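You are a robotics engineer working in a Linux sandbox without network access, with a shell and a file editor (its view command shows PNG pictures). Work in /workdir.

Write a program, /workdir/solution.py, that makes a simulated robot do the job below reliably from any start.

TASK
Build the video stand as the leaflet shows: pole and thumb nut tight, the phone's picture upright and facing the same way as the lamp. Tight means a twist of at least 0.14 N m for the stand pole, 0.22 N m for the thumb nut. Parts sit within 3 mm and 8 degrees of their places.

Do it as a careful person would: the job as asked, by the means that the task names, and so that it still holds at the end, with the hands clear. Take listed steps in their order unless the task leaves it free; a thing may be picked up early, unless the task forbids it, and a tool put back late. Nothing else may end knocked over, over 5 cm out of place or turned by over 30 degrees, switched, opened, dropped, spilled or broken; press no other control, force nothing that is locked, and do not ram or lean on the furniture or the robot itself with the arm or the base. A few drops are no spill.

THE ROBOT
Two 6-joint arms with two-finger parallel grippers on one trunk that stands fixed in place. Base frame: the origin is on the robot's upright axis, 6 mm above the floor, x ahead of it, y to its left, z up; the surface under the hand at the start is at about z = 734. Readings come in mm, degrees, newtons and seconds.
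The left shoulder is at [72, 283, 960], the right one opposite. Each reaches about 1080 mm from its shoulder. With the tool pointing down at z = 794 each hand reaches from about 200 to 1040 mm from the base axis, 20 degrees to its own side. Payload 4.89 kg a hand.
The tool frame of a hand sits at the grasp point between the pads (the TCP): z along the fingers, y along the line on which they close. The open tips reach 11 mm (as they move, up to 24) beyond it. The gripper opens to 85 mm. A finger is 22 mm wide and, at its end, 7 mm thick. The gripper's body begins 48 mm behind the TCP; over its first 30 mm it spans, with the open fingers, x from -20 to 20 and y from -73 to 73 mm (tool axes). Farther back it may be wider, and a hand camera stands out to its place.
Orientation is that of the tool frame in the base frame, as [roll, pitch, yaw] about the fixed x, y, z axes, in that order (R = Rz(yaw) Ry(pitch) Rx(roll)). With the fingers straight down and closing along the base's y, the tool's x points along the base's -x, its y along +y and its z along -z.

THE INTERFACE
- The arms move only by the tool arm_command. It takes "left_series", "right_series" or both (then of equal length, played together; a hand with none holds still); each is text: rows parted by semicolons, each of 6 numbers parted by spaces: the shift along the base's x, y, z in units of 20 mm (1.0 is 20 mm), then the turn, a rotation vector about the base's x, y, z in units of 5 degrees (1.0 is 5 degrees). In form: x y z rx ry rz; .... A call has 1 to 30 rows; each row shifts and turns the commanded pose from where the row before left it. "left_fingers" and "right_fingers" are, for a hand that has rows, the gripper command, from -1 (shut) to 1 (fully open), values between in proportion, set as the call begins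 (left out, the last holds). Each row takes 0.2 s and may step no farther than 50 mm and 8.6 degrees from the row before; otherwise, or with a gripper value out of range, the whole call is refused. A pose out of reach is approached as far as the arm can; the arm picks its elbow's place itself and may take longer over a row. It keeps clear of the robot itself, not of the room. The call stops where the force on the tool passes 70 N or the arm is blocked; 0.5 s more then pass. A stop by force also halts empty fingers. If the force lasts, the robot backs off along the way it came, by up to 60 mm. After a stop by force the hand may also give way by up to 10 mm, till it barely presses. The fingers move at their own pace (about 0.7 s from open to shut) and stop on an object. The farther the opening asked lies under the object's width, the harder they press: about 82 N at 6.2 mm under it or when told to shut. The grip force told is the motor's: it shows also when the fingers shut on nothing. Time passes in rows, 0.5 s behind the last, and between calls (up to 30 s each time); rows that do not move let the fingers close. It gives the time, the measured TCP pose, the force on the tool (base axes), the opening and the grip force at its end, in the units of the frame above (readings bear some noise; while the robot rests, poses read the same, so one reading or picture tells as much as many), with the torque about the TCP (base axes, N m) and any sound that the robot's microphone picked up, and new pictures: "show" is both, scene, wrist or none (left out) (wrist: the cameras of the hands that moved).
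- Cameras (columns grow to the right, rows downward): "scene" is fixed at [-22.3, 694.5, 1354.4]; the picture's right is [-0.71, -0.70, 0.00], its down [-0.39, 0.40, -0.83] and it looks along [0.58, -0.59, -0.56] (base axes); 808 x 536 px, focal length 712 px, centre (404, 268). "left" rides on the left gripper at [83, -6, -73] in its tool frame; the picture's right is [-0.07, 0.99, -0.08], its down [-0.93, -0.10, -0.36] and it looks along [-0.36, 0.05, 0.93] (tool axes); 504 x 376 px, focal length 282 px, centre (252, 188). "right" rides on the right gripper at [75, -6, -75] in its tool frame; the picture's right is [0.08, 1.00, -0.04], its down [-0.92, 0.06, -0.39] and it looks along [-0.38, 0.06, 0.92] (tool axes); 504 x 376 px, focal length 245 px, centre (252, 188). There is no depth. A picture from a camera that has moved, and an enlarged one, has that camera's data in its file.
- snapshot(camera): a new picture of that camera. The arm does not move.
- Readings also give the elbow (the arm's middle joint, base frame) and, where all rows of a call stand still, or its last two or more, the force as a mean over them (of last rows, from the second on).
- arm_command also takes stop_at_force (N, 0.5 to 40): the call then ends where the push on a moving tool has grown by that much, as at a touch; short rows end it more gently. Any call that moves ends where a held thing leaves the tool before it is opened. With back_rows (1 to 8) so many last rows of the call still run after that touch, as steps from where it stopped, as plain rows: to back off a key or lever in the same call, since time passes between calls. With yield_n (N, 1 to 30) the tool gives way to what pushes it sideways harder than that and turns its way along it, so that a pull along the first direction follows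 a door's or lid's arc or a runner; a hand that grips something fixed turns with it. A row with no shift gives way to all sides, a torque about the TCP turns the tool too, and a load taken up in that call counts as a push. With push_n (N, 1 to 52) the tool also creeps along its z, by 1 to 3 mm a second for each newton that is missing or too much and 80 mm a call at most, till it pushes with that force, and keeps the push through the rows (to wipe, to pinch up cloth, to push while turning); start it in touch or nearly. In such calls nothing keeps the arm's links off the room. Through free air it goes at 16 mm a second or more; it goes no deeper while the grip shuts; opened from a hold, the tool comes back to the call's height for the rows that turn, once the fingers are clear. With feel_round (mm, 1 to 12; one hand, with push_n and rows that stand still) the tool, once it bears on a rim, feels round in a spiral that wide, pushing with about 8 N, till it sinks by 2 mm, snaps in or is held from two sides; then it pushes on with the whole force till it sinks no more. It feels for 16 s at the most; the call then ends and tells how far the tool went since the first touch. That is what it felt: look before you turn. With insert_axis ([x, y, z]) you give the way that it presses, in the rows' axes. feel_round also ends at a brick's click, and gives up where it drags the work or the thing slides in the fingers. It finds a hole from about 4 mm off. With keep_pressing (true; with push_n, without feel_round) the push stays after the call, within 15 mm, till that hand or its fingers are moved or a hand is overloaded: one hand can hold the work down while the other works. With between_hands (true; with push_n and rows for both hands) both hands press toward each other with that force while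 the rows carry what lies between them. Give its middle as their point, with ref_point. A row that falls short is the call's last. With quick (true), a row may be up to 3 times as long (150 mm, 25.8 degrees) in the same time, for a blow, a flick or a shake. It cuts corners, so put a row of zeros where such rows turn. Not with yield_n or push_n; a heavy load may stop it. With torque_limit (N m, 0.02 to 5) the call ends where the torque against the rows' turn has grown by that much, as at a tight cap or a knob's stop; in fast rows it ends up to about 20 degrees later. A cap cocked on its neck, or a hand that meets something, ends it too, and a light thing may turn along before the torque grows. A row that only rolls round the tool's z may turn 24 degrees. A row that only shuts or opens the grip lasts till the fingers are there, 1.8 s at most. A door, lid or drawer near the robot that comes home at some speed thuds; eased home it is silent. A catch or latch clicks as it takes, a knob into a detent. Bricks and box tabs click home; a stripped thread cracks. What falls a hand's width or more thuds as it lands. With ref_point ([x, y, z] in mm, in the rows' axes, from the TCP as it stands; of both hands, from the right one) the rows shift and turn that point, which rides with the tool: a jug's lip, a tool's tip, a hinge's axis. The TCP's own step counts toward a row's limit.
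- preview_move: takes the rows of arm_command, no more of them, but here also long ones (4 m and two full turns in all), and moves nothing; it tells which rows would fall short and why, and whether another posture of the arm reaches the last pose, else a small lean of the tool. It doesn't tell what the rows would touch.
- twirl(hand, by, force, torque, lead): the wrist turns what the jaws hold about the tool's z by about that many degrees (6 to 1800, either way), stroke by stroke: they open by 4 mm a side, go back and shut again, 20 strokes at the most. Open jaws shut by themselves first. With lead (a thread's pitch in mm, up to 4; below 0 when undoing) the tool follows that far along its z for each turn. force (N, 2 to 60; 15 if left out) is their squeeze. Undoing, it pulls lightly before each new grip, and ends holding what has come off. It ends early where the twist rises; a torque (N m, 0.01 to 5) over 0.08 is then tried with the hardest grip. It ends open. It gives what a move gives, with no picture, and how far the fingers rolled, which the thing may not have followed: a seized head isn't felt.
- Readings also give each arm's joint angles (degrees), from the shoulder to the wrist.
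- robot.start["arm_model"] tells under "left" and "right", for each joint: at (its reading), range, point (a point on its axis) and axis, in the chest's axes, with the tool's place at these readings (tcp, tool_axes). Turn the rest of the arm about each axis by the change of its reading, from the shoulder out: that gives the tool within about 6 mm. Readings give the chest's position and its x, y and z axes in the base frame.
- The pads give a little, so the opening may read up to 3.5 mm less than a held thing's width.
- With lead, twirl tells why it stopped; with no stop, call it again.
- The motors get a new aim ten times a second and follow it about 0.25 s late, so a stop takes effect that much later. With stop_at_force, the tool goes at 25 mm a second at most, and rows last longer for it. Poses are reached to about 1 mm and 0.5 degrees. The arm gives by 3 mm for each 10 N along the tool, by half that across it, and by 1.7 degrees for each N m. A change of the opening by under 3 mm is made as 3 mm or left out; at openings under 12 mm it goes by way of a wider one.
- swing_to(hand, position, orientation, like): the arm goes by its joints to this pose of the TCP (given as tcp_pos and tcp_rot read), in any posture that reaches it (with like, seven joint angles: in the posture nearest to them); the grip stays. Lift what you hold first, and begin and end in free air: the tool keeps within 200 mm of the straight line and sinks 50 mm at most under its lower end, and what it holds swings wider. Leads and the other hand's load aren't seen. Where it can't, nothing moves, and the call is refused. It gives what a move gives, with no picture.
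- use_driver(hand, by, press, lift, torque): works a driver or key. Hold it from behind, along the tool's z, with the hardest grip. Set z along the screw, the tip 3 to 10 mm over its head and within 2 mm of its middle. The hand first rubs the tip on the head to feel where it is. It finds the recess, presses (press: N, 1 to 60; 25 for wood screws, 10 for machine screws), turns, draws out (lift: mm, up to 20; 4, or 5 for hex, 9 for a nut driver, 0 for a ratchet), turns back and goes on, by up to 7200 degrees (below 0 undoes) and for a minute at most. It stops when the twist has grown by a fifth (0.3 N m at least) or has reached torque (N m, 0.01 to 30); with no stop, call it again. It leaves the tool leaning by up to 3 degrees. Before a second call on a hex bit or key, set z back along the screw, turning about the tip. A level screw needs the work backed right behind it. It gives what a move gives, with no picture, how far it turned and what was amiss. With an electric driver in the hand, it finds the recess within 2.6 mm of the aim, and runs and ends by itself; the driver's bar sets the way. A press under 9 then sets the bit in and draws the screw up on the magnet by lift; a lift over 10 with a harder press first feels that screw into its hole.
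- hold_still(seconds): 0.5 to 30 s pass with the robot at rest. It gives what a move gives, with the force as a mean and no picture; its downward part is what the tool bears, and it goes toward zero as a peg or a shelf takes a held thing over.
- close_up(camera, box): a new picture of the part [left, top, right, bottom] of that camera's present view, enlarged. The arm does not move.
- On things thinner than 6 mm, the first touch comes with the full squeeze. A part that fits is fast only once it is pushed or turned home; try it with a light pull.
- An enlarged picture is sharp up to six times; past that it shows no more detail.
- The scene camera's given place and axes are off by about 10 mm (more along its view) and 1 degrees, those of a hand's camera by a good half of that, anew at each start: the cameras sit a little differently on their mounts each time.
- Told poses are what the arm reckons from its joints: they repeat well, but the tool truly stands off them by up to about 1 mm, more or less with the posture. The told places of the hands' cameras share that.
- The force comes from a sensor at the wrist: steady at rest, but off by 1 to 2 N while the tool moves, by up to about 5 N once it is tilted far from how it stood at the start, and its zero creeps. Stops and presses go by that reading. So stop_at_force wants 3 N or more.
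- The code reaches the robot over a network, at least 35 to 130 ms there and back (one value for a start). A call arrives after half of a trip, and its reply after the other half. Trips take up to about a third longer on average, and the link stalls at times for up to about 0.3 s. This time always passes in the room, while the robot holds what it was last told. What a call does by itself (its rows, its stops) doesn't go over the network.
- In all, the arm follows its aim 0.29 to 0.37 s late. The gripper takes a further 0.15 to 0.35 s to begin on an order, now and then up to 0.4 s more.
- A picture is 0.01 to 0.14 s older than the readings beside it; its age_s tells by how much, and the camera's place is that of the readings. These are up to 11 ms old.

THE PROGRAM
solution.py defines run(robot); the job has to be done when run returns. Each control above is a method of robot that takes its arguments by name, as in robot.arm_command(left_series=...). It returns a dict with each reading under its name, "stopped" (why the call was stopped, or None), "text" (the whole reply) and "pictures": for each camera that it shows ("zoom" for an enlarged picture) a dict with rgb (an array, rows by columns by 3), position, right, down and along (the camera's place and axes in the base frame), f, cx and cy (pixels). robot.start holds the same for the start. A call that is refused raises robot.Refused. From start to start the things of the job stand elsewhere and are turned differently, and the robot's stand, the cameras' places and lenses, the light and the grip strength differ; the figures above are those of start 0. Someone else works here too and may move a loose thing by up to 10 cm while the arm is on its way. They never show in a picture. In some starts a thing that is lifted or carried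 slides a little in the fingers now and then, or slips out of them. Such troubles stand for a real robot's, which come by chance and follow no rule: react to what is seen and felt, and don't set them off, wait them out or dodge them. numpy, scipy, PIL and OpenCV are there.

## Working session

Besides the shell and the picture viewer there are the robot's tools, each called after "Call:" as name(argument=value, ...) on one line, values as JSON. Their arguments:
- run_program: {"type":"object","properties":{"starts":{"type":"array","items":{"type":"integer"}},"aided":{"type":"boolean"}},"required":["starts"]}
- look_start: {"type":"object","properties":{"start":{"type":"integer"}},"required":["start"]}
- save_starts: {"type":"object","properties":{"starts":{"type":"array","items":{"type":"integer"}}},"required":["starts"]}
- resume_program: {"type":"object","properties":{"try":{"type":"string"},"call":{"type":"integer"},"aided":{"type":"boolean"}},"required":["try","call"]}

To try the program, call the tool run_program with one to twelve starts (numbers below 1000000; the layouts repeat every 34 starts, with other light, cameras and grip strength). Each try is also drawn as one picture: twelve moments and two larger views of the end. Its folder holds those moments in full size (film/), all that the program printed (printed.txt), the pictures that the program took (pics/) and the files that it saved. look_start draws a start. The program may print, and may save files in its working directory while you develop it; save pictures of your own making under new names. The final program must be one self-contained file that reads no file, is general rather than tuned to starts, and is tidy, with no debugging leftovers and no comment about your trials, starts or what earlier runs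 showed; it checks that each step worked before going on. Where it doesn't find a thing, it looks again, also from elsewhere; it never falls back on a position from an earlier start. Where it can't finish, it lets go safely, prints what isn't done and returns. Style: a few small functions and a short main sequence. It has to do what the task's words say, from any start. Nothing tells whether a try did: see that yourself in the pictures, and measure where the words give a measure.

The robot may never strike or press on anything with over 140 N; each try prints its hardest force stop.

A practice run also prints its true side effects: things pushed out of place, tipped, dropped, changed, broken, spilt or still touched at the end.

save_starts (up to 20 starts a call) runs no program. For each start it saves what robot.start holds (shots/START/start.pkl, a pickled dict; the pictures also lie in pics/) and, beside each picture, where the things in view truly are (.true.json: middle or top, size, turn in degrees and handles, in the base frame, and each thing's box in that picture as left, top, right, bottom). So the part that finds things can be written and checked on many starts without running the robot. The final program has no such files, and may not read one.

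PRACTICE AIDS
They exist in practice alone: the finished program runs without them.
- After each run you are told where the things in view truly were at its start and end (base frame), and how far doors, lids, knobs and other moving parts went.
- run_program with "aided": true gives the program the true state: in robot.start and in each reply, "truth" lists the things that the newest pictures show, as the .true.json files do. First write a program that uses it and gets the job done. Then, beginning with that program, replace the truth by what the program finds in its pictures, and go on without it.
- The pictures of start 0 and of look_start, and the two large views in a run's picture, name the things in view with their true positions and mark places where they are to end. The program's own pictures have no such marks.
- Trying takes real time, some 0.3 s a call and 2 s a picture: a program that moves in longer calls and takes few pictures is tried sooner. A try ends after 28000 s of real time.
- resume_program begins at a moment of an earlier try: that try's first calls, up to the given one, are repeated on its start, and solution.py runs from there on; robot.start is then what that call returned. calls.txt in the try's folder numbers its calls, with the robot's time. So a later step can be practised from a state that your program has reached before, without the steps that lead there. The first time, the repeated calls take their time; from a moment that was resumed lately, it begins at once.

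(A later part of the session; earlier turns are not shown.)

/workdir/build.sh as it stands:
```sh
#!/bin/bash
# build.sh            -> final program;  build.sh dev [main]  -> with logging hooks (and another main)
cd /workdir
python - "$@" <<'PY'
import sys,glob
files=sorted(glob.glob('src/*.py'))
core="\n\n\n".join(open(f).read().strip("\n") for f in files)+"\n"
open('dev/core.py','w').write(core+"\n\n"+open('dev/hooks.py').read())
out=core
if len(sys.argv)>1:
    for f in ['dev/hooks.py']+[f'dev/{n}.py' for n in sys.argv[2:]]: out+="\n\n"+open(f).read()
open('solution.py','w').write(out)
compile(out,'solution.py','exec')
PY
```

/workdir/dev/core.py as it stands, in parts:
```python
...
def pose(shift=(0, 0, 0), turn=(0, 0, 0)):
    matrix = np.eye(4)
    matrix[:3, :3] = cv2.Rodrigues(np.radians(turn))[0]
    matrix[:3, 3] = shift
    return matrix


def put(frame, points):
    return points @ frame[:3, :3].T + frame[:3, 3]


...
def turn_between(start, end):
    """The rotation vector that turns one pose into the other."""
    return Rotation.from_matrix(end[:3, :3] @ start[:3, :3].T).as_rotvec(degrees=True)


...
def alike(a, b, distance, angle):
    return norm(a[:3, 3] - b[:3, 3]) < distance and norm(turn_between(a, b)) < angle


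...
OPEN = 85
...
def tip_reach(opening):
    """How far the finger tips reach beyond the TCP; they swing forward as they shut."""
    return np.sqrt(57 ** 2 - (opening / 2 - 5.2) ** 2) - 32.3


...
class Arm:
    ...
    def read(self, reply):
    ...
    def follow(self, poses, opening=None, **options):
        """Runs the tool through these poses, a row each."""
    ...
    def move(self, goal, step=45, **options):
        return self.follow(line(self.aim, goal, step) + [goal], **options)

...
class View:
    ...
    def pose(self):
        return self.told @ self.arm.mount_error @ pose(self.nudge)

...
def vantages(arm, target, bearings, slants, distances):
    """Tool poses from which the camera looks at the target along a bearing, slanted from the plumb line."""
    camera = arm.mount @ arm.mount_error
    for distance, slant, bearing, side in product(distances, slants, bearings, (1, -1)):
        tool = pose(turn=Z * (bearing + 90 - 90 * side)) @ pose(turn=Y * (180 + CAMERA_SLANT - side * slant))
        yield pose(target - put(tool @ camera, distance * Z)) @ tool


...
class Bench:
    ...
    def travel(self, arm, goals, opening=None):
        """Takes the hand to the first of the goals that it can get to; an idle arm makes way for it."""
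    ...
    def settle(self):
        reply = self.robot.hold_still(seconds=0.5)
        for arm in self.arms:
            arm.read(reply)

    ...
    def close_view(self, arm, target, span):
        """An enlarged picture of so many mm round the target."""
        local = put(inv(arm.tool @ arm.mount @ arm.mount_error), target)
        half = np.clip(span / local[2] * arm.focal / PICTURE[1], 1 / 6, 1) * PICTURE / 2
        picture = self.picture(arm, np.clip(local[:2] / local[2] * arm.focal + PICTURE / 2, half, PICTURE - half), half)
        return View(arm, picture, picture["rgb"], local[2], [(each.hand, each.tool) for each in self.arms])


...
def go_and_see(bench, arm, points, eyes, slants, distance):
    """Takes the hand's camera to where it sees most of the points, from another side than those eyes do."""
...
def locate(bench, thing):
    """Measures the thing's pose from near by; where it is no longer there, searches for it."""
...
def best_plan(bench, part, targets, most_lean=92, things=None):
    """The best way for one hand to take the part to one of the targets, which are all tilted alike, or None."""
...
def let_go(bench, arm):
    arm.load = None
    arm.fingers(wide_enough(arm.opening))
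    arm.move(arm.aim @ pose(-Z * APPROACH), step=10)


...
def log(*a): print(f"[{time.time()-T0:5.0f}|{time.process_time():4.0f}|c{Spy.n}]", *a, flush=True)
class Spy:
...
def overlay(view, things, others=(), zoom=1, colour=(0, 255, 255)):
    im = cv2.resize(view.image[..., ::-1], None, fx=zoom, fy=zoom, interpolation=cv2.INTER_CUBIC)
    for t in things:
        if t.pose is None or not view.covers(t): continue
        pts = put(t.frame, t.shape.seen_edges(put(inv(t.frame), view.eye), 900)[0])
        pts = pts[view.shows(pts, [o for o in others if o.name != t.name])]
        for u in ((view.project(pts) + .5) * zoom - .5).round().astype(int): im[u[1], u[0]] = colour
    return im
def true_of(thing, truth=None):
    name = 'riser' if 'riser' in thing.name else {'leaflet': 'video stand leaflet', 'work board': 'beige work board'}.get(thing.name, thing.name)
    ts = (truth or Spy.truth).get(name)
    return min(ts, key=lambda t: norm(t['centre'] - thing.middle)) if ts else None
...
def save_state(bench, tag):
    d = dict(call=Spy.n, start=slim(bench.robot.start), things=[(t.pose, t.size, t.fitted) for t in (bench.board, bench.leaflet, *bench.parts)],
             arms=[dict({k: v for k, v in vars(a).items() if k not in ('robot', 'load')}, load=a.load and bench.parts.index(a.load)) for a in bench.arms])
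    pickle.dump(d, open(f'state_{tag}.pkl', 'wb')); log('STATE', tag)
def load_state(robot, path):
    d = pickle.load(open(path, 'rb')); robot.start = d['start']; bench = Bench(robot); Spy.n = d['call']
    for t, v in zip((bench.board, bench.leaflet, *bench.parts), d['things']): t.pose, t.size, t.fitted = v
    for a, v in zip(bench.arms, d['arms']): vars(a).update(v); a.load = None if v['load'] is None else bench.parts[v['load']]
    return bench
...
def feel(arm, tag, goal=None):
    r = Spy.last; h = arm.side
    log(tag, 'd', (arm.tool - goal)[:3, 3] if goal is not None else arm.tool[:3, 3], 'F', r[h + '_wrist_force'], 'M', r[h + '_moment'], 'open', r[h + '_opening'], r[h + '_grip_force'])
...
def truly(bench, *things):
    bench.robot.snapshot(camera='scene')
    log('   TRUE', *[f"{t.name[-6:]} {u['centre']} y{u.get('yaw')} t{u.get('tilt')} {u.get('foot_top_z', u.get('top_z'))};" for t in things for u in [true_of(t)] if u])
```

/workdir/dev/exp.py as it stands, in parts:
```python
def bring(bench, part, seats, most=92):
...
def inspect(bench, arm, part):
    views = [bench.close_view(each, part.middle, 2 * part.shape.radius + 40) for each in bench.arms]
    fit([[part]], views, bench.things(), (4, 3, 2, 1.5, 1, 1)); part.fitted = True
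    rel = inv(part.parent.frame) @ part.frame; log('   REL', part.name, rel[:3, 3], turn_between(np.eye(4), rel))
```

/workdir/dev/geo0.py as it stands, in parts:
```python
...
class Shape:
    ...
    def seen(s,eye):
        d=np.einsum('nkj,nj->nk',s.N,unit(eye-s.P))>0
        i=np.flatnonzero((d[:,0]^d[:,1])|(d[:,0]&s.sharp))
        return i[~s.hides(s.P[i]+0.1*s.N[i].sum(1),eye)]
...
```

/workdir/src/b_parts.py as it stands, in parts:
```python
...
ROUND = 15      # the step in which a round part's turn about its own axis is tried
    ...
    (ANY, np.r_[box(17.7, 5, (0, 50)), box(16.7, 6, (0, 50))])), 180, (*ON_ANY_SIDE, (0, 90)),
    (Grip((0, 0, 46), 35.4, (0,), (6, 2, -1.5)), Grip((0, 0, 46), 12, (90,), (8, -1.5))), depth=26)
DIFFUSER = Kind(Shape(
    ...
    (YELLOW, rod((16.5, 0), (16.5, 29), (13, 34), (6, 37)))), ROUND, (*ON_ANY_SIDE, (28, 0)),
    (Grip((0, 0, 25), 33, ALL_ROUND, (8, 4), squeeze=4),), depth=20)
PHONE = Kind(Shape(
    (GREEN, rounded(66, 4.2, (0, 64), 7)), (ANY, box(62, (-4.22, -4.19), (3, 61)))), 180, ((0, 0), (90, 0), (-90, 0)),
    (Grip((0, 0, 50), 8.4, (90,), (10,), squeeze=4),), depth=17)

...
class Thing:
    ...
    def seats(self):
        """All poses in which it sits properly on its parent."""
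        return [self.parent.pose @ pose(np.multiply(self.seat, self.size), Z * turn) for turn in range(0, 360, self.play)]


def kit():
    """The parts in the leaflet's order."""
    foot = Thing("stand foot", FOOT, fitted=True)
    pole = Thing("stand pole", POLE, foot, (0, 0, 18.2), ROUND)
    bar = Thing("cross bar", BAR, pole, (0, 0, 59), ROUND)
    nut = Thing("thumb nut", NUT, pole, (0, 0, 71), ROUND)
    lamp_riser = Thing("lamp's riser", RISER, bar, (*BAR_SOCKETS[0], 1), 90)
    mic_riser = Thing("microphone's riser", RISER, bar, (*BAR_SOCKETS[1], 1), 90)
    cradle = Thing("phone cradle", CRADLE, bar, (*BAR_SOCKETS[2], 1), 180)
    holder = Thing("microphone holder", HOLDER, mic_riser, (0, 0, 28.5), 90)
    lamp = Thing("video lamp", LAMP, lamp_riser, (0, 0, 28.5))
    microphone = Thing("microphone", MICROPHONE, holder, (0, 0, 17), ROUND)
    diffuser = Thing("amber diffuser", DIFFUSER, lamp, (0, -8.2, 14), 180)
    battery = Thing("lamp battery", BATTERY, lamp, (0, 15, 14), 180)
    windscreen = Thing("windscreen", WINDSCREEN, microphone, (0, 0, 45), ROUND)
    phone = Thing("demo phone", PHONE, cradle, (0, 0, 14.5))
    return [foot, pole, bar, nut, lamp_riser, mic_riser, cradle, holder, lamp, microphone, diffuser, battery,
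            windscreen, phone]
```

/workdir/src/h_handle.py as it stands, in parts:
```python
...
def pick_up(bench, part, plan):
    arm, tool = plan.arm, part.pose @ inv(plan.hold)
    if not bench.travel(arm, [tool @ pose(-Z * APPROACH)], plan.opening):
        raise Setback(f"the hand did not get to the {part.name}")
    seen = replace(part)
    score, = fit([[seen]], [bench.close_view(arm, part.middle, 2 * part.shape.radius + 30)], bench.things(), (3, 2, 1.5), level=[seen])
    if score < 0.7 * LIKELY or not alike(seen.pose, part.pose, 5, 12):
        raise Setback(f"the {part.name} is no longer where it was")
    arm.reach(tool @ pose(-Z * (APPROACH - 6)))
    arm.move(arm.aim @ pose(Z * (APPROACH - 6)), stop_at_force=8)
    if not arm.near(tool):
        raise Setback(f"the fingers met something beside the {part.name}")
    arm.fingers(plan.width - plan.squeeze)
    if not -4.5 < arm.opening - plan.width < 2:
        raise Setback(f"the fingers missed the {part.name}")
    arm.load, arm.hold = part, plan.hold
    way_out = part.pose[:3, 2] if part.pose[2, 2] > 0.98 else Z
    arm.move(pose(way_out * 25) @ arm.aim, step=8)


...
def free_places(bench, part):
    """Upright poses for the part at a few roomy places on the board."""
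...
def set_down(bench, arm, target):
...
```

```bash
cd /workdir && grep -v "TRUE\|arm_command\| err " runs/015_start10/printed.txt | cut -c1-220 | head -60
```

```text
[  291|   2|c226] == lamp's riser right 3.2393586754468133 width 18.831827810817707 lean 15.000000000427665
[  296|   2|c229]    fit pick_up lamp's riser 0.50 moved [-0.1  0.1  0.7] [ 0.  -0.   0.1]
[  302|   2|c234] held d [ 573.8 -302.1  827. ] F [-0.3, -0.7, -1.2] M [0.08, -0.04, -0.02] open 18.8 38.0
[  317|   2|c241]    fit measure lamp's riser 0.47 moved [ 0.4  0.4 -0.7] [ 1.  -0.7 -0.4] cross bar 0.56 moved [-0.2 -0.9  0.3] [-0.  -0.  -0.3]
[  323|   2|c246] above d [ 0.1  0.3 14.9] F [-0.4, 0.1, -0.8] M [-0.01, -0.05, 0.02] open 18.8 37.9
[  326|   2|c247] touch d [0.4 0.5 0.4] F [0.1, 0.3, 0.8] M [0.01, 0.0, 0.02] open 18.8 37.4
[  329|   2|c249] push3 d [-0.1  0.2  0.3] F [0.6, -0.1, 3.5] M [0.08, -0.06, 0.01] open 18.8 37.8
[  332|   2|c251] push6 d [0.  0.1 0.2] F [0.7, 0.3, 6.3] M [0.09, -0.06, 0.01] open 18.8 37.8
[  335|   3|c253] push10 d [0.  0.2 0.1] F [0.1, 0.2, 10.4] M [0.05, -0.02, 0.01] open 18.8 37.7
[  342|   3|c259]    fit inspect lamp's riser 0.48 moved [-0.2  0.2  0. ] [0.2 0.2 0.2]
[  342|   3|c259]    REL lamp's riser [-105.2   -0.2    1. ] [ 0.   0.3 90.2]
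[  343|   3|c260] STATE lamps_riser
[  351|   3|c267] == microphone's riser right 0.8600507152346344 width 18.831827810817707 lean 0.0001145998329103289
[  355|   3|c270]    fit pick_up microphone's riser 0.74 moved [ 0.1  0.1 -0.2] [ 0.  -0.  -0.1]
[  362|   3|c277] held d [ 616.2 -136.2  812.2] F [0.1, -0.3, -1.4] M [0.04, 0.0, -0.01] open 18.8 36.9
[  373|   4|c283]    fit measure microphone's riser 0.63 moved [ 0.4  0.3 -0. ] [ 0.1 -0.2  0. ] cross bar 0.56 moved [-0.3  0.2  0.4] [-0. -0.  0.]
[  380|   4|c288] above d [ 0.2 -0.5 14.7] F [-0.1, -0.2, -0.8] M [0.03, -0.04, 0.01] open 18.8 37.3
[  386|   4|c289] touch d [-0.  -0.2 -0.3] F [-0.1, -0.5, 0.9] M [0.04, -0.06, -0.01] open 18.8 36.6
[  390|   4|c291] push3 d [-0.  -0.2 -0.4] F [-0.9, -0.8, 4.7] M [0.06, -0.06, 0.01] open 18.8 36.8
[  395|   4|c293] push6 d [ 0.2 -0.2 -0.4] F [-1.1, -1.0, 5.0] M [0.06, -0.07, 0.02] open 18.8 37.3
[  399|   4|c295] push10 d [ 0.4 -0.2 -0.5] F [-1.9, -1.7, 9.3] M [0.06, -0.05, 0.01] open 18.8 37.0
[  405|   4|c301]    fit inspect microphone's riser 0.60 moved [ 0.9 -0.1 -0.1] [ 0.1 -0.3 -0.1]
[  405|   4|c301]    REL microphone's riser [105.1   1.    0.9] [ 0.3 -0.2 89.9]
[  406|   4|c302] STATE microphones_riser
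[  414|   5|c309] == phone cradle left 2.996339949066491 width 16.101212778249142 lean 0.00011468249155163221
[  417|   5|c312]    fit pick_up phone cradle 0.55 moved [-0.3  0.1  0.4] [ 0. -0. -0.]
[  425|   5|c319] held d [546.7 169.8 818.7] F [-0.5, 0.2, -1.3] M [-0.03, -0.05, -0.01] open 16.3 34.9
[  440|   6|c326]    fit measure phone cradle 0.54 moved [-0.1  0.6  0.4] [0.5 0.4 0.1] cross bar 0.48 moved [ 0.5 -0.1 -0.5] [-0.  -0.   0.3]
[  446|   6|c331] above d [-0.2  0.3 14.6] F [-0.8, 0.5, -0.1] M [-0.05, -0.1, 0.0] open 16.1 34.3
[  451|   6|c332] touch d [-0.  -0.2  0.1] F [-0.7, 0.3, 0.7] M [-0.02, -0.09, 0.02] open 16.1 34.5
[  455|   6|c334] push3 d [-0.1 -0.3  0.1] F [-1.0, 0.8, 3.4] M [-0.02, -0.06, 0.03] open 16.1 34.1
[  459|   6|c336] push6 d [-0.1 -0.3  0. ] F [-1.6, 0.4, 5.3] M [0.04, -0.12, 0.04] open 16.1 34.7
[  462|   6|c338] push10 d [-0.1 -0.4  0. ] F [-2.4, 1.4, 9.5] M [0.06, -0.11, 0.08] open 16.1 34.7
[  468|   6|c344]    fit inspect phone cradle 0.58 moved [ 0.5 -0.   0. ] [-0.1 -0.9 -0.2]
[  468|   6|c344]    REL phone cradle [  0.  -47.5   1. ] [ 0.9 -0.1 -0.2]
[  469|   6|c345] STATE phone_cradle
[  480|   8|c352] == microphone holder right 1.6163920256804838 width 26.36455893514479 lean 0.30805184847542816
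[  484|   9|c355]    fit pick_up microphone holder 0.56 moved [-0.5 -0.2  0.9] [ 0.  -0.   1.6]
[  493|   9|c360] held d [ 298.3 -198.4  811.1] F [0.1, -0.7, -1.0] M [0.1, 0.0, -0.01] open 25.6 28.2
[  508|   9|c367]    fit measure microphone holder 0.57 moved [ 1.8 -1.  -0.6] [-1.3 -1.9  3.4] microphone's riser 0.52 moved [ 0.3 -0.4 -0.5] [-0.   0.  -0.2]
[  514|   9|c372] above d [-0.   0.3 14.5] F [-0.5, -0.7, 0.0] M [0.1, -0.07, 0.0] open 25.6 28.0
[  523|   9|c373] touch d [-0.1 -0.  -0.4] F [0.0, -0.7, 0.7] M [0.06, -0.04, 0.0] open 25.6 27.8
[  528|   9|c375] push3 d [ 0.1 -0.1 -0.5] F [-0.1, -0.4, 3.3] M [0.03, -0.04, 0.0] open 25.6 28.6
[  533|   9|c377] push6 d [ 0.3 -0.1 -0.6] F [-0.4, -0.4, 5.1] M [0.0, -0.05, 0.01] open 25.6 27.9
[  538|   9|c379] push10 d [ 0.1 -0.  -0.7] F [-1.3, -0.9, 9.9] M [0.01, -0.01, 0.0] open 25.6 27.8
[  546|   9|c385]    fit inspect microphone holder 0.63 moved [-0.5  0.2 -0.4] [ 0.   0.2 -0.7]
[  546|   9|c385]    REL microphone holder [-0.5  0.2 28.1] [ 0.2  0.2 89.3]
[  546|   9|c386] STATE microphone_holder
[  553|  10|c393] == video lamp left 0.5713106524662013 width 65.91139733786197 lean 0.285758028266223
[  557|  10|c396]    fit pick_up video lamp 0.40 moved [-0.5 -0.3  0.5] [ 0.   0.  -0.1]
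[  565|  10|c403] held d [684.4 189.8 811.3] F [-1.1, -0.3, -1.7] M [0.05, -0.15, 0.01] open 66.0 37.1
[  583|  11|c409]    fit measure video lamp 0.39 moved [-0.  -1.4 -1. ] [-3.5  0.1  0.2] lamp's riser 0.49 moved [-0.7 -0.   0.5] [0.  0.  0.3]
[  588|  11|c414] above d [ 0.2  0.2 14.8] F [-0.9, -0.2, -0.8] M [0.03, -0.13, -0.01] open 66.0 37.3
[  594|  11|c415] touch d [ 0.  -0.3 -0.7] F [-1.2, 0.6, 0.9] M [-0.08, -0.18, 0.01] open 66.0 37.5
[  598|  11|c417] push3 d [ 0.1 -0.3 -0.7] F [-1.1, 0.3, 2.6] M [-0.05, -0.18, 0.0] open 66.0 37.1
[  602|  11|c419] push6 d [ 0.3 -0.4 -0.8] F [-1.0, 0.6, 5.5] M [0.04, -0.2, 0.01] open 66.0 37.1
[  606|  11|c421] push10 d [ 0.4 -0.3 -0.9] F [-2.7, 1.4, 10.1] M [-0.01, -0.18, 0.0] open 66.0 36.7
[  614|  12|c427]    fit inspect video lamp 0.43 moved [ 0.1 -0.7 -0.8] [-0.6 -0.   0.1]
[  614|  12|c427]    REL video lamp [ 0.1 -0.7 27.7] [-0.6 -0.1  0.1]
[  615|  12|c428] STATE video_lamp
```

View /workdir/runs/015_start10/ov_0427_inspect.jpg

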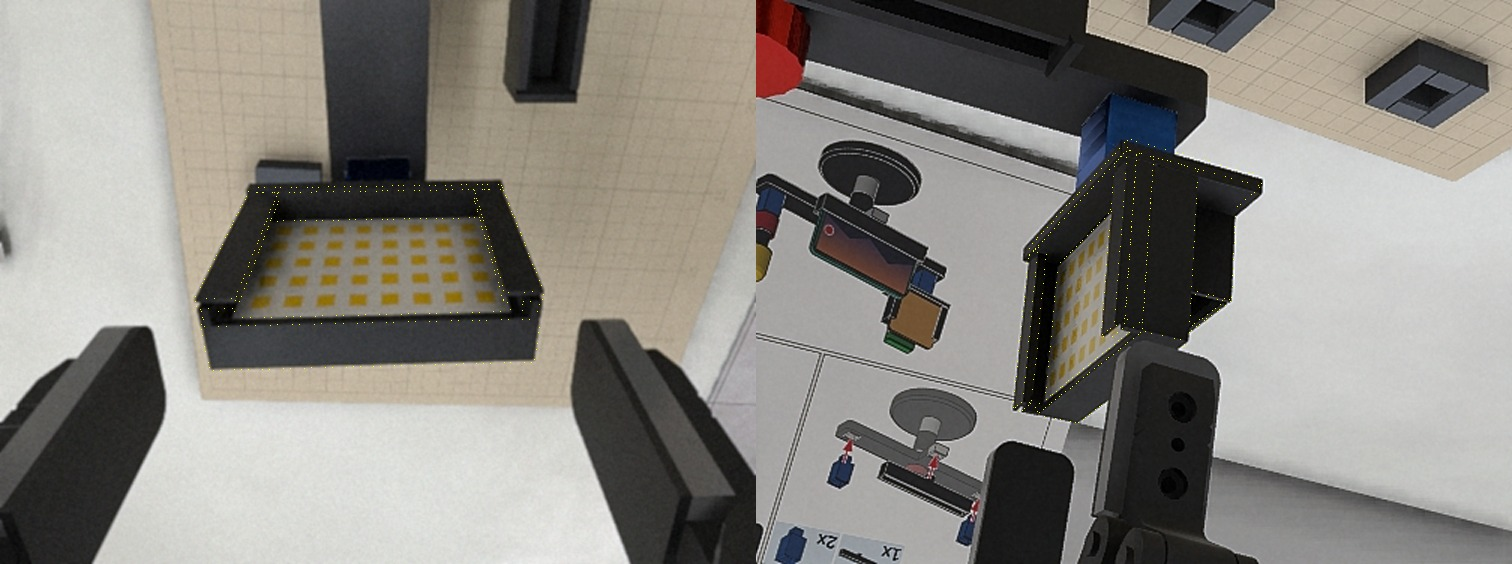

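```bash
cd /workdir && cat > dev/main_x.py <<'EOF'
def run(robot):
    robot = Spy(robot); bench = load_state(robot, '/workdir/runs/015_start10/state_video_lamp.pkl')
    foot, pole, bar, nut = bench.parts[:4]
    for part in bench.parts[9:]:
        try:
            arm, goal = bring(bench, part, part.seats())
        except Exception as e:
            import traceback; traceback.print_exc(); continue
        for n in (3, 6, 10):
            arm.follow([arm.aim] * 3, push_n=n); feel(arm, f'push{n}', goal); truly(bench, part, part.parent, foot)
            if (arm.tool - goal)[2, 3] < -4.5: break
        let_go(bench, arm); bench.settle(); inspect(bench, arm, part); truly(bench, part, part.parent, foot)
        save_state(bench, part.name.replace(' ', '_').replace("'", ''))
EOF
./build.sh dev exp main_x
```

```text
(no output)
```

Call:
resume_program(try="015_start10", call=428, aided=true)

```text
start 10: the program ran to its end; ended at 1141 s after 173 calls; force stops 0; side effects: the hand isn't clear of vr phone; picture: runs/016_start10/film.png
truly, at the start (base frame, mm): stand foot middle [526.0, -28.0, 765.0], turned -98.0 degrees; cross bar middle [405.0, -23.0, 757.0], turned 91.0 degrees; riser middle [616.0, -136.0, 759.0], turned 33.0 degrees; riser middle [568.0, -306.0, 770.0], turned -56.0 degrees; phone cradle middle [528.0, 171.0, 767.0], turned 176.0 degrees; demo phone middle [531.0, -275.0, 782.0], turned 82.0 degrees; video lamp middle [686.0, 185.0, 768.0], turned -160.0 degrees; amber diffuser middle [349.0, -189.0, 778.0], turned -98.0 degrees; lamp battery middle [573.0, -207.0, 779.0], turned 102.0 degrees; microphone holder middle [299.0, -198.0, 757.0], turned 36.0 degrees; microphone middle [420.0, -385.0, 749.0],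 turned 12.0 degrees; windscreen middle [368.0, -417.0, 757.0]; stand pole middle [669.0, 98.0, 752.0], turned -41.0 degrees; thumb nut middle [379.0, 220.0, 759.0], turned -54.0 degrees; beige work board middle [472.0, -46.0, 752.0], turned -98.0 degrees; video stand leaflet middle [796.0, -82.0, 873.0], turned -99.0 degrees
truly, at the end (base frame, mm): stand foot middle [525.0, -29.0, 765.0], turned -106.0 degrees; cross bar middle [505.0, -28.0, 830.0], turned -93.0 degrees; riser middle [519.0, -128.0, 843.0], turned -3.0 degrees; riser middle [530.0, 69.0, 843.0], turned -93.0 degrees; phone cradle middle [480.0, -27.0, 840.0], turned 86.0 degrees; demo phone middle [480.0, -26.0, 872.0], turned -94.0 degrees; video lamp middle [530.0, 73.0, 879.0], turned -3.0 degrees; amber diffuser middle [350.0, -189.0, 778.0], turned -98.0 degrees; lamp battery middle [531.0, 83.0, 894.0], turned 176.0 degrees; microphone holder middle [519.0, -128.0, 868.0], turned -6.0 degrees; microphone middle [519.0, -128.0, 898.0], turned 131.0 degrees; windscreen middle [520.0, -127.0, 922.0]; stand pole middle [525.0, -29.0, 807.0], turned 60.0 degrees; thumb nut middle [525.0, -29.0, 843.0], turned 118.0 degrees; beige work board middle [472.0, -46.0, 752.0], turned -98.0 degrees; video stand leaflet middle [796.0, -82.0, 873.0], turned -99.0 degrees
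 tilt 0.0 [751.0, 812.0]
[  586|   8|c564] == demo phone right 0.6221779057997491 width 7.909367680543437 lean 0.890588439133065
[  589|   8|c567]    fit pick_up demo phone 0.74 moved [-0.5 -1.2  0. ] [ 0.  0. -0.]
[  598|   8|c574] held d [ 531.2 -274.5  834.6] F [-0.1, -0.3, -1.4] M [0.03, -0.02, -0.02] open 7.9 18.5
[  618|  10|c582]    fit measure demo phone 0.38 moved [ 0.4 -0.2  0.5] [-0.4 -0.3  0. ] phone cradle 0.42 moved [-0.  -1.   0.3] [-0.   0.   0.8]
[  619|  10|c583]    err demo phone [ 0.2  0.3  1.1 -0.1  0.4] tilt 1.4 [864.0, 925.0]
[  619|  10|c583]    err phone cradle [ 0.4 -0.   0.2 -0.5  0.9] tilt 0.9 [824.0, 855.0]
[  623|  10|c587] above d [ 0.1  1.  17.8] F [0.0, -0.9, -0.8] M [0.11, 0.01, 0.01] open 7.9 18.3
[  629|  10|c588]    < arm_command ['stop_at_force'] stopped in row 14 (right hand): the force on the tool changed by as much as was asked; the commanded pose now lies on the row's line, as far along as the tool got
[  629|  10|c588] touch d [-0.3  0.5  2.9] F [-0.1, -0.5, 0.7] M [0.06, -0.02, 0.0] open 7.9 18.1
[  630|  10|c589]    TRUE  phone [480.0, -26.0, 871.0] y-94.0 t1 [841.0, 902.0]; cradle [480.0, -27.0, 839.0] y86.0 t0 [824.0, 855.0]; d foot [525.0, -29.0, 765.0] y-106.0 t0 [751.0, 778.0];
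[  634|  10|c590] push3 d [-0.3  0.5  2.9] F [-0.4, -0.8, 3.0] M [0.03, -0.02, 0.0] open 7.9 18.5
[  635|  10|c591]    TRUE  phone [480.0, -26.0, 871.0] y-94.0 t1 [841.0, 902.0]; cradle [480.0, -27.0, 839.0] y86.0 t0 [824.0, 855.0]; d foot [525.0, -29.0, 765.0] y-106.0 t0 [751.0, 778.0];
[  639|  10|c592] push6 d [-0.3  0.5  2.9] F [-0.9, -0.8, 5.6] M [0.04, 0.02, 0.01] open 7.9 18.9
[  640|  10|c593]    TRUE  phone [480.0, -26.0, 871.0] y-94.0 t1 [841.0, 902.0]; cradle [480.0, -27.0, 839.0] y86.0 t0 [824.0, 855.0]; d foot [525.0, -29.0, 765.0] y-106.0 t0 [751.0, 778.0];
[  644|  10|c594] push10 d [-0.3  0.6  2.9] F [-1.5, -1.3, 9.6] M [0.02, 0.03, 0.01] open 7.9 17.9
[  645|  10|c595]    TRUE  phone [480.0, -26.0, 871.0] y-94.0 t1 [841.0, 902.0]; cradle [480.0, -27.0, 839.0] y86.0 t0 [824.0, 854.0]; d foot [525.0, -29.0, 765.0] y-106.0 t0 [751.0, 778.0];
[  652|  10|c600]    fit inspect demo phone 0.50 moved [-0.9  0.3  0.2] [ 0.2  1.8 -0. ]
[  652|  10|c600]    REL demo phone [-0.8 -0.7 17.9] [-1.3  0.  -0.1]
[  653|  10|c601]    TRUE  phone [480.0, -26.0, 872.0] y-94.0 t0 [841.0, 902.0]; cradle [480.0, -27.0, 840.0] y86.0 t0 [824.0, 855.0]; d foot [525.0, -29.0, 765.0] y-106.0 t0 [751.0, 778.0];
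[  653|  10|c601] STATE demo_phone
```

```bash
cd /workdir && grep -v "arm_command\|push[36]" runs/016_start10/printed.txt | cut -c1-200 | sed 's/d foot.*//' | uniq -s 19 | head -70
```

```text
[  293|   1|c435]    err microphone [ 0.  -0.6  0.7  0.  -0. ] tilt 90.0 [736.0, 762.0]
[  294|   2|c435] == microphone right 7.578562308164412 width 18.831827810817707 lean 45.09965540752792
[  297|   2|c438]    fit pick_up microphone 0.50 moved [ 0.2 -0.2  0.1] [-0.  -0.  -0.2]
[  305|   2|c445] held d [ 425.9 -416.1  790.9] F [0.8, -0.5, 0.7] M [0.02, 0.09, 0.04] open 18.4 28.2
[  320|   2|c451]    fit measure microphone 0.74 moved [ 1.3  0.4 -0.5] [ 0.  -0.   3.5] microphone holder 0.64 moved [0.  0.3 0.1] [0.  0.  0.1]
[  320|   3|c452]    err microphone [0.9 0.5 0.6 0.  0.3] tilt 0.3 [896.0, 958.0]
[  320|   3|c452]    err microphone holder [ 0.9  0.2 -0.1  1.8  0.1] tilt 0.1 [851.0, 884.0]
[  325|   3|c456] above d [ 0.4 -0.2 21.2] F [-0.6, -2.0, -0.1] M [0.18, -0.03, 0.17] open 18.4 28.2
[  333|   3|c457] touch d [ 0.1  0.1 -0.2] F [-0.7, -1.5, 1.4] M [0.14, -0.1, 0.13] open 18.4 28.1
[  334|   3|c458]    TRUE ophone [517.0, -128.0, 898.0] y131.0 t0 [867.0, 928.0]; holder [517.0, -128.0, 868.0] y-7.0 t0 [851.0, 884.0]; 
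[  339|   3|c460]    TRUE ophone [518.0, -128.0, 898.0] y131.0 t0 [867.0, 928.0]; holder [518.0, -128.0, 867.0] y-7.0 t0 [851.0, 884.0]; 
[  351|   3|c463] push10 d [ 2.4  0.2 -0.2] F [-2.7, -2.8, 7.0] M [0.06, -0.09, 0.16] open 18.4 27.9
[  352|   3|c464]    TRUE ophone [520.0, -128.0, 898.0] y131.0 t0 [867.0, 928.0]; holder [519.0, -128.0, 867.0] y-6.0 t0 [851.0, 884.0]; 
[  358|   3|c469]    fit inspect microphone 0.67 moved [-0.7  0.1  0.4] [-0.3  0.1  3.2]
[  358|   3|c469]    REL microphone [ 0.7 -2.  17.3] [-0.1  0.2 18.4]
[  359|   3|c470]    TRUE ophone [519.0, -128.0, 898.0] y131.0 t0 [867.0, 929.0]; holder [519.0, -128.0, 868.0] y-6.0 t0 [851.0, 884.0]; 
[  359|   3|c470] STATE microphone
[  367|   3|c477]    err amber diffuser [ 0.7 -0.2  0.9  0.3 -0.6] tilt 6.4 [751.0, 805.0]
[  367|   3|c477] == amber diffuser right 6.818156916094786 width 2.824774171622656 lean 0.426264403976306
[  371|   4|c480]    fit pick_up amber diffuser 0.63 moved [ 0.7 -6.7  8.3] [0.  0.  0.5]
Traceback (most recent call last):
  File "solution.py", line 1280, in run
    arm, goal = bring(bench, part, part.seats())
                ~~~~~^^^^^^^^^^^^^^^^^^^^^^^^^^^
  File "solution.py", line 1262, in bring
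    pick_up(bench, part, plan); feel(arm, 'held'); rel = inv(part.parent.pose) @ plan.target
    ~~~~~~~^^^^^^^^^^^^^^^^^^^
  File "solution.py", line 1120, in pick_up
    raise Setback(f"the {part.name} is no longer where it was")
<run_path>.Setback: the amber diffuser is no longer where it was
[  378|   4|c487]    err lamp battery [-0.1  0.2  0.1 -0.4  0. ] tilt 0.0 [751.0, 806.0]
[  379|   5|c487] == lamp battery right 5.299027596138752 width 33.33233522514734 lean 15.41313074971693
[  384|   5|c490]    fit pick_up lamp battery 0.61 moved [ 0.1  0.  -0.7] [ 0.  -0.   0.2]
[  390|   5|c494] held d [ 581.5 -205.   841.9] F [0.1, -0.8, -0.9] M [0.1, 0.02, -0.04] open 34.0 36.9
[  408|   6|c500]    fit measure lamp battery 0.59 moved [-0.2 -2.   2.4] [0.9 0.3 0.6] video lamp 0.46 moved [-1.2  0.1 -0.1] [0.  0.  0.3]
[  410|   6|c501]    err lamp battery [ 0.6 -0.   1.  -0.1  0.7] tilt 0.7 [905.0, 960.0]
[  410|   6|c501]    err video lamp [-0.1  0.9 -0.2 -0.4  0.4] tilt 0.4 [851.0, 908.0]
[  415|   6|c505] above d [-0.3 -0.2 30.3] F [-1.0, -0.8, -1.6] M [0.03, -0.16, 0.05] open 34.0 37.1
[  425|   6|c506] touch d [-0.5  0.6  2.3] F [-0.8, -0.8, 0.4] M [0.06, -0.15, 0.04] open 34.0 36.7
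[  426|   6|c507]    TRUE attery [531.0, 83.0, 893.0] y176.0 t1 [866.0, 921.0]; o lamp [530.0, 74.0, 879.0] y-3.0 t1 [851.0, 908.0]; 
[  430|   6|c509]    TRUE attery [531.0, 83.0, 893.0] y176.0 t1 [866.0, 921.0]; o lamp [530.0, 73.0, 879.0] y-3.0 t1 [851.0, 908.0]; 
[  434|   6|c511]    TRUE attery [531.0, 83.0, 893.0] y176.0 t1 [866.0, 921.0]; o lamp [531.0, 73.0, 879.0] y-3.0 t1 [851.0, 908.0]; 
[  437|   6|c512] push10 d [-0.4 -0.2  2. ] F [-0.9, 1.2, 9.5] M [0.08, -0.11, 0.04] open 34.0 37.2
[  437|   6|c513]    TRUE attery [531.0, 83.0, 893.0] y176.0 t1 [866.0, 921.0]; o lamp [530.0, 73.0, 879.0] y-3.0 t1 [851.0, 908.0]; 
[  443|   6|c518]    fit inspect lamp battery 0.68 moved [ 0.2 -0.2  0. ] [ 0.1 -0.2  0.3]
[  443|   6|c518]    REL lamp battery [-0.2 14.8 16.1] [   0.3    0.4 -179.9]
[  444|   6|c519]    TRUE attery [531.0, 83.0, 894.0] y176.0 t0 [866.0, 921.0]; o lamp [530.0, 73.0, 879.0] y-3.0 t0 [851.0, 908.0]; 
[  444|   6|c519] STATE lamp_battery
[  454|   6|c526]    err windscreen [ 0.5 -0.8  0.   0.   0. ] tilt 0.0 None
[  455|   7|c526] == windscreen right 0.9771347978573106 width 31.072515887849217 lean 0.24225822970518324
[  458|   7|c529]    fit pick_up windscreen 0.48 moved [-1.1  0.9  2.9] [-0.  -0.   1.6]
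[  474|   7|c536] held d [ 367.6 -417.7  804.6] F [-0.1, -1.0, -0.1] M [0.13, -0.01, -0.02] open 27.1 0.0
[  510|   7|c542]    fit measure windscreen 0.56 moved [-0.3  0.8 -0.6] [ 1.9  0.  -1.7] microphone 0.67 moved [ 0.  -0.4 -0.2] [ 0.   0.  -0.8]
[  511|   7|c543]    err windscreen [0.1 0.3 0.2 0.  1.6] tilt 1.6 None
[  511|   7|c543]    err microphone [0.8 0.3 0.6 0.  0.2] tilt 0.2 [867.0, 929.0]
[  525|   7|c547] above d [-0.8 -0.2 24.5] F [-0.5, -0.8, -0.5] M [0.09, -0.06, -0.01] open 27.1 0.7
[  553|   7|c548] touch d [-0.2 -0.  -8.3] F [-1.0, -0.5, 0.5] M [0.05, -0.13, 0.02] open 27.1 0.6
[  555|   8|c549]    TRUE screen [520.0, -128.0, 921.0] yNone tNone 939.0; ophone [519.0, -128.0, 898.0] y131.0 t0 [867.0, 928.0]; 
[  578|   8|c556]    fit inspect windscreen 0.55 moved [-1.   0.3  4.7] [ 0.5  4.9 -1.5]
[  578|   8|c556]    REL windscreen [ 0.4  1.3 38.7] [   4.6    3.4 -106.3]
[  578|   8|c557]    TRUE screen [520.0, -127.0, 922.0] yNone tNone 939.0; ophone [519.0, -128.0, 898.0] y131.0 t0 [867.0, 929.0]; 
[  578|   8|c557] STATE windscreen
[  586|   8|c564]    err demo phone [ 0.6  0.8 -1.4  0.3  0. ] tilt 0.0 [751.0, 812.0]
[  586|   8|c564] == demo phone right 0.6221779057997491 width 7.909367680543437 lean 0.890588439133065
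[  589|   8|c567]    fit pick_up demo phone 0.74 moved [-0.5 -1.2  0. ] [ 0.  0. -0.]
[  598|   8|c574] held d [ 531.2 -274.5  834.6] F [-0.1, -0.3, -1.4] M [0.03, -0.02, -0.02] open 7.9 18.5
[  618|  10|c582]    fit measure demo phone 0.38 moved [ 0.4 -0.2  0.5] [-0.4 -0.3  0. ] phone cradle 0.42 moved [-0.  -1.   0.3] [-0.   0.   0.8]
[  619|  10|c583]    err demo phone [ 0.2  0.3  1.1 -0.1  0.4] tilt 1.4 [864.0, 925.0]
[  619|  10|c583]    err phone cradle [ 0.4 -0.   0.2 -0.5  0.9] tilt 0.9 [824.0, 855.0]
[  623|  10|c587] above d [ 0.1  1.  17.8] F [0.0, -0.9, -0.8] M [0.11, 0.01, 0.01] open 7.9 18.3
```

View /workdir/runs/016_start10/ov_0600_inspect.jpg

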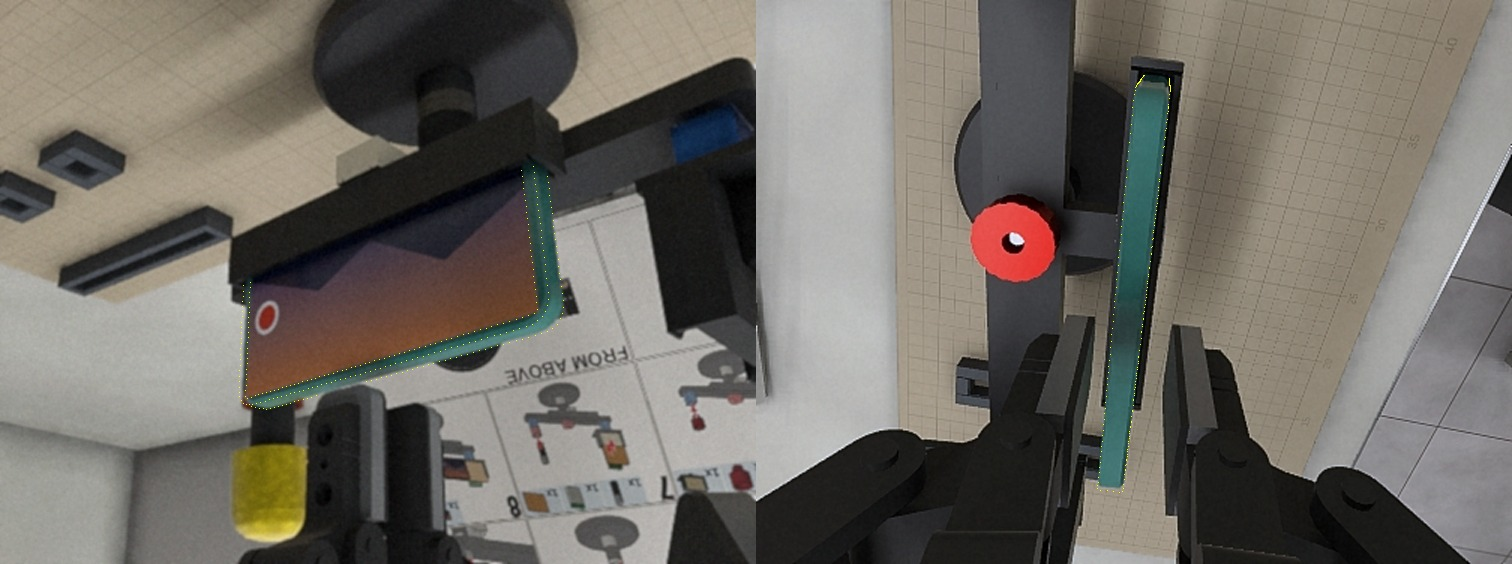

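```bash
cd /workdir && ls runs/016_start10/*.jpg && python - <<'EOF'
import cv2,numpy as np
a=cv2.imread('runs/016_start10/ov_0542_measure.jpg');b=cv2.imread('runs/016_start10/ov_0556_inspect.jpg');c=np.hstack([cv2.imread('runs/016_start10/ov_0480_pick_up.jpg'),cv2.imread('runs/016_start10/ov_0529_pick_up.jpg')])
cv2.imwrite('view/a.png',cv2.resize(np.vstack([a,b,c]),None,fx=.8,fy=.8,interpolation=cv2.INTER_AREA))
EOF
```

```text
runs/016_start10/ov_0438_pick_up.jpg
runs/016_start10/ov_0451_measure.jpg
runs/016_start10/ov_0469_inspect.jpg
runs/016_start10/ov_0480_pick_up.jpg
runs/016_start10/ov_0490_pick_up.jpg
runs/016_start10/ov_0500_measure.jpg
runs/016_start10/ov_0518_inspect.jpg
runs/016_start10/ov_0529_pick_up.jpg
runs/016_start10/ov_0542_measure.jpg
runs/016_start10/ov_0556_inspect.jpg
runs/016_start10/ov_0567_pick_up.jpg
runs/016_start10/ov_0582_measure.jpg
runs/016_start10/ov_0600_inspect.jpg
```

View /workdir/view/a.png

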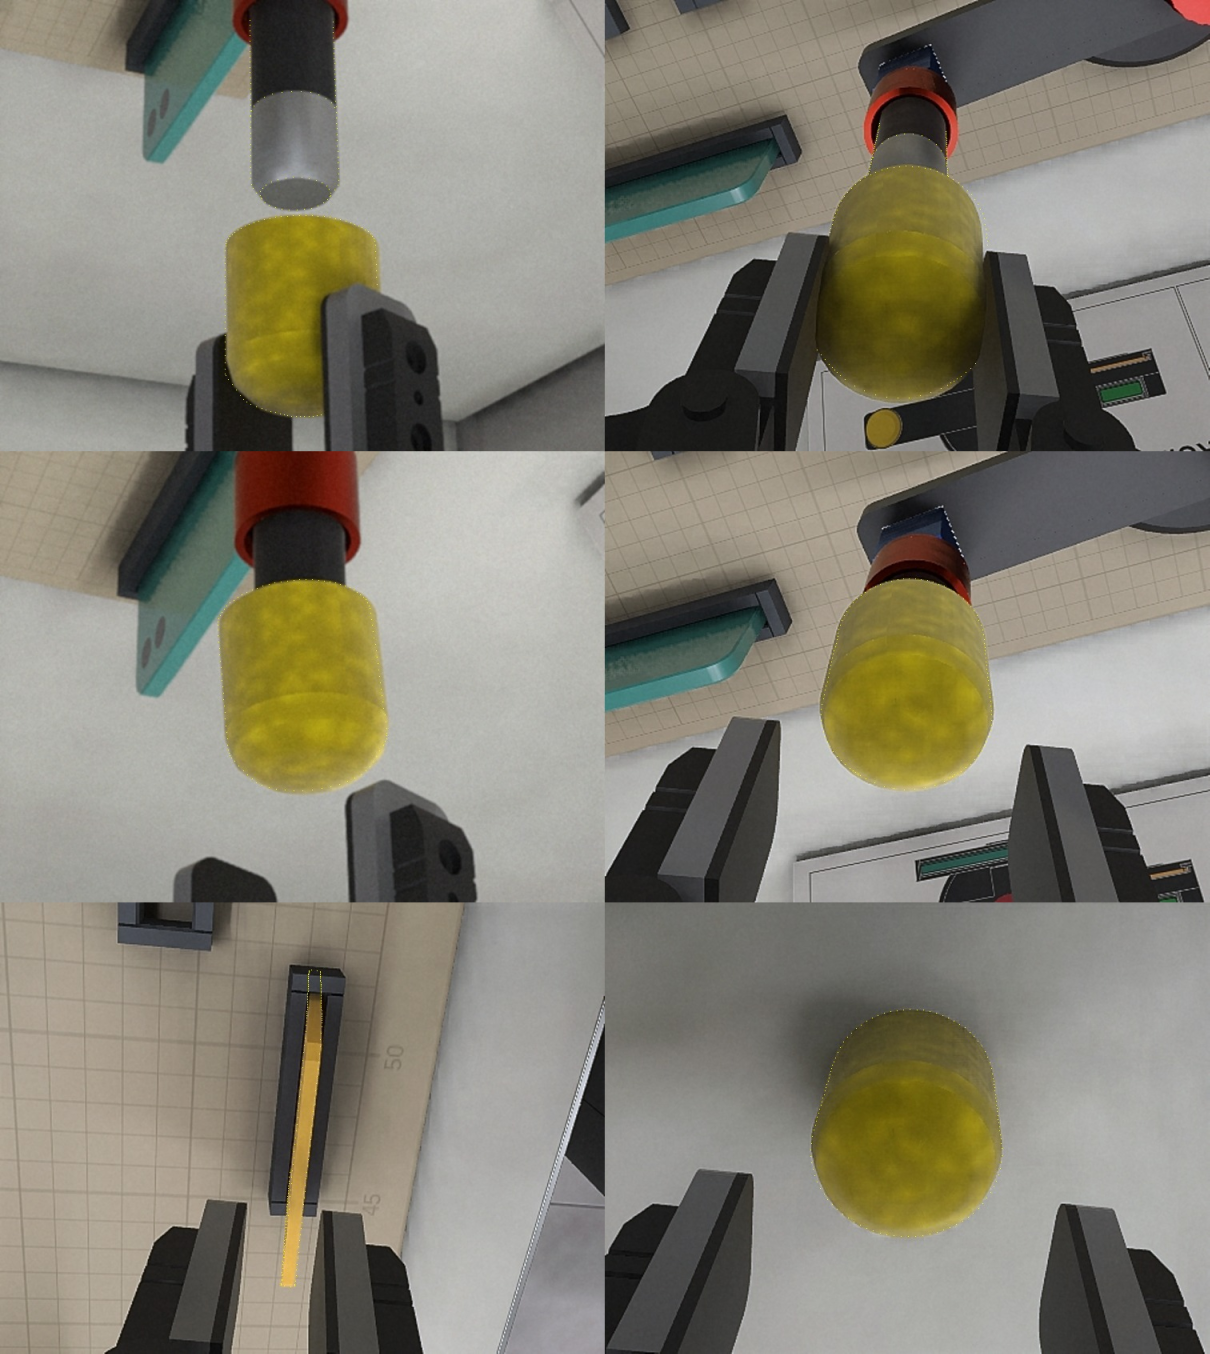

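```bash
cd /workdir && python - <<'EOF'
import re
p='src/b_parts.py'; s=open(p).read()
s=s.replace('(0, 15, 14), 180)','(0, 15, 16), 180)').replace('(0, 0, 14.5))','(0, 0, 17.6))').replace('microphone, (0, 0, 45), ROUND)','microphone, (0, 0, 38.5), ROUND)')
s=s.replace("(8, -1.5))), depth=26)","(8, -1.5))), depth=24)").replace("squeeze=4),), depth=20)","squeeze=4),), depth=26)").replace("squeeze=4),), depth=17)","squeeze=4),), depth=14)")
open(p,'w').write(s)
p='src/h_handle.py'; s=open(p).read()
s=s.replace("not alike(seen.pose, part.pose, 5, 12)","not alike(seen.pose, part.pose, 15, 12)")
open(p,'w').write(s)
EOF
cat > dev/main_x.py <<'EOF'
def run(robot):
    robot = Spy(robot); bench = load_state(robot, '/workdir/runs/016_start10/state_demo_phone.pkl')
    foot, pole, bar, nut, r1, r2, cradle, holder, lamp, mic, diffuser, battery, wind, phone = bench.parts
    # take the battery out again: how hard does it hold?
    battery.fitted = False
    plan = best_plan(bench, battery, [battery.pose]); arm = plan.arm
    pick_up(bench, battery, plan); feel(arm, 'battery out'); truly(bench, battery, lamp, r1)
    places = free_places(bench, battery); target = min(places, key=lambda p: norm(turn_between(p, battery.pose)) + (p[1, 3] * -arm.sign > 100) * 500)
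    set_down(bench, arm, target); truly(bench, battery)
    bench.travel(arm, vantages(arm, put(lamp.frame, np.array([0, 15, 30])), (90, 0, -90, 180), (8,), (170,)), OPEN)
    v = bench.close_view(arm, put(lamp.frame, np.array([0, 5, 40])), 80); cv2.imwrite('lamp_top.png', overlay(v, [lamp], [], 1.5))
    arm, goal = bring(bench, diffuser, diffuser.seats())
    arm.follow([arm.aim] * 3, push_n=3); feel(arm, f'push', goal); truly(bench, diffuser, lamp)
    let_go(bench, arm); bench.settle(); inspect(bench, arm, diffuser); truly(bench, diffuser, lamp); save_state(bench, 'diffuser')
    arm, goal = bring(bench, battery, battery.seats())
    let_go(bench, arm); bench.settle(); inspect(bench, arm, battery); truly(bench, battery, lamp); save_state(bench, 'battery')
    # press on the windscreen
    arm = bench.arms[1]; top = put(wind.frame, Z * 37)
    bench.travel(arm, [pose(top + Z * (tip_reach(0) + 10), Y * 180)], 0); truly(bench, wind, mic)
    arm.move(pose(-Z * 8) @ arm.aim)
    for i in range(6):
        arm.move(pose(-Z * 2) @ arm.aim); bench.settle(); feel(arm, 'press'); truly(bench, wind, mic)
        if arm.force[2] > 4: break
    arm.move(pose(Z * 30) @ arm.aim, step=4); bench.settle(); truly(bench, wind, mic); log(true_of(wind)); save_state(bench, 'pressed')
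    locate(bench, wind); plan = best_plan(bench, wind, [wind.pose]); arm = plan.arm
    pick_up(bench, wind, plan); feel(arm, 'off'); truly(bench, wind, mic)
    arm.move(pose(Z * 100) @ arm.aim)
    other = bench.other(arm); goal = pose((520, -60, 1020), X * 60) @ pose(turn=Y * 180)
    log(bench.travel(arm, [goal])); 
    log(go_and_see(bench, other, put(wind.frame, np.array([[0, 0, -1.], [5, 0, -1], [0, 5, -1], [-5, 0, -1]])), [], (100, 90, 80), 200))
    v = bench.close_view(other, wind.middle, 70); cv2.imwrite('wind_under.png', overlay(v, [], [], 1.5))
EOF
./build.sh dev exp main_x
```

```text
(no output)
```

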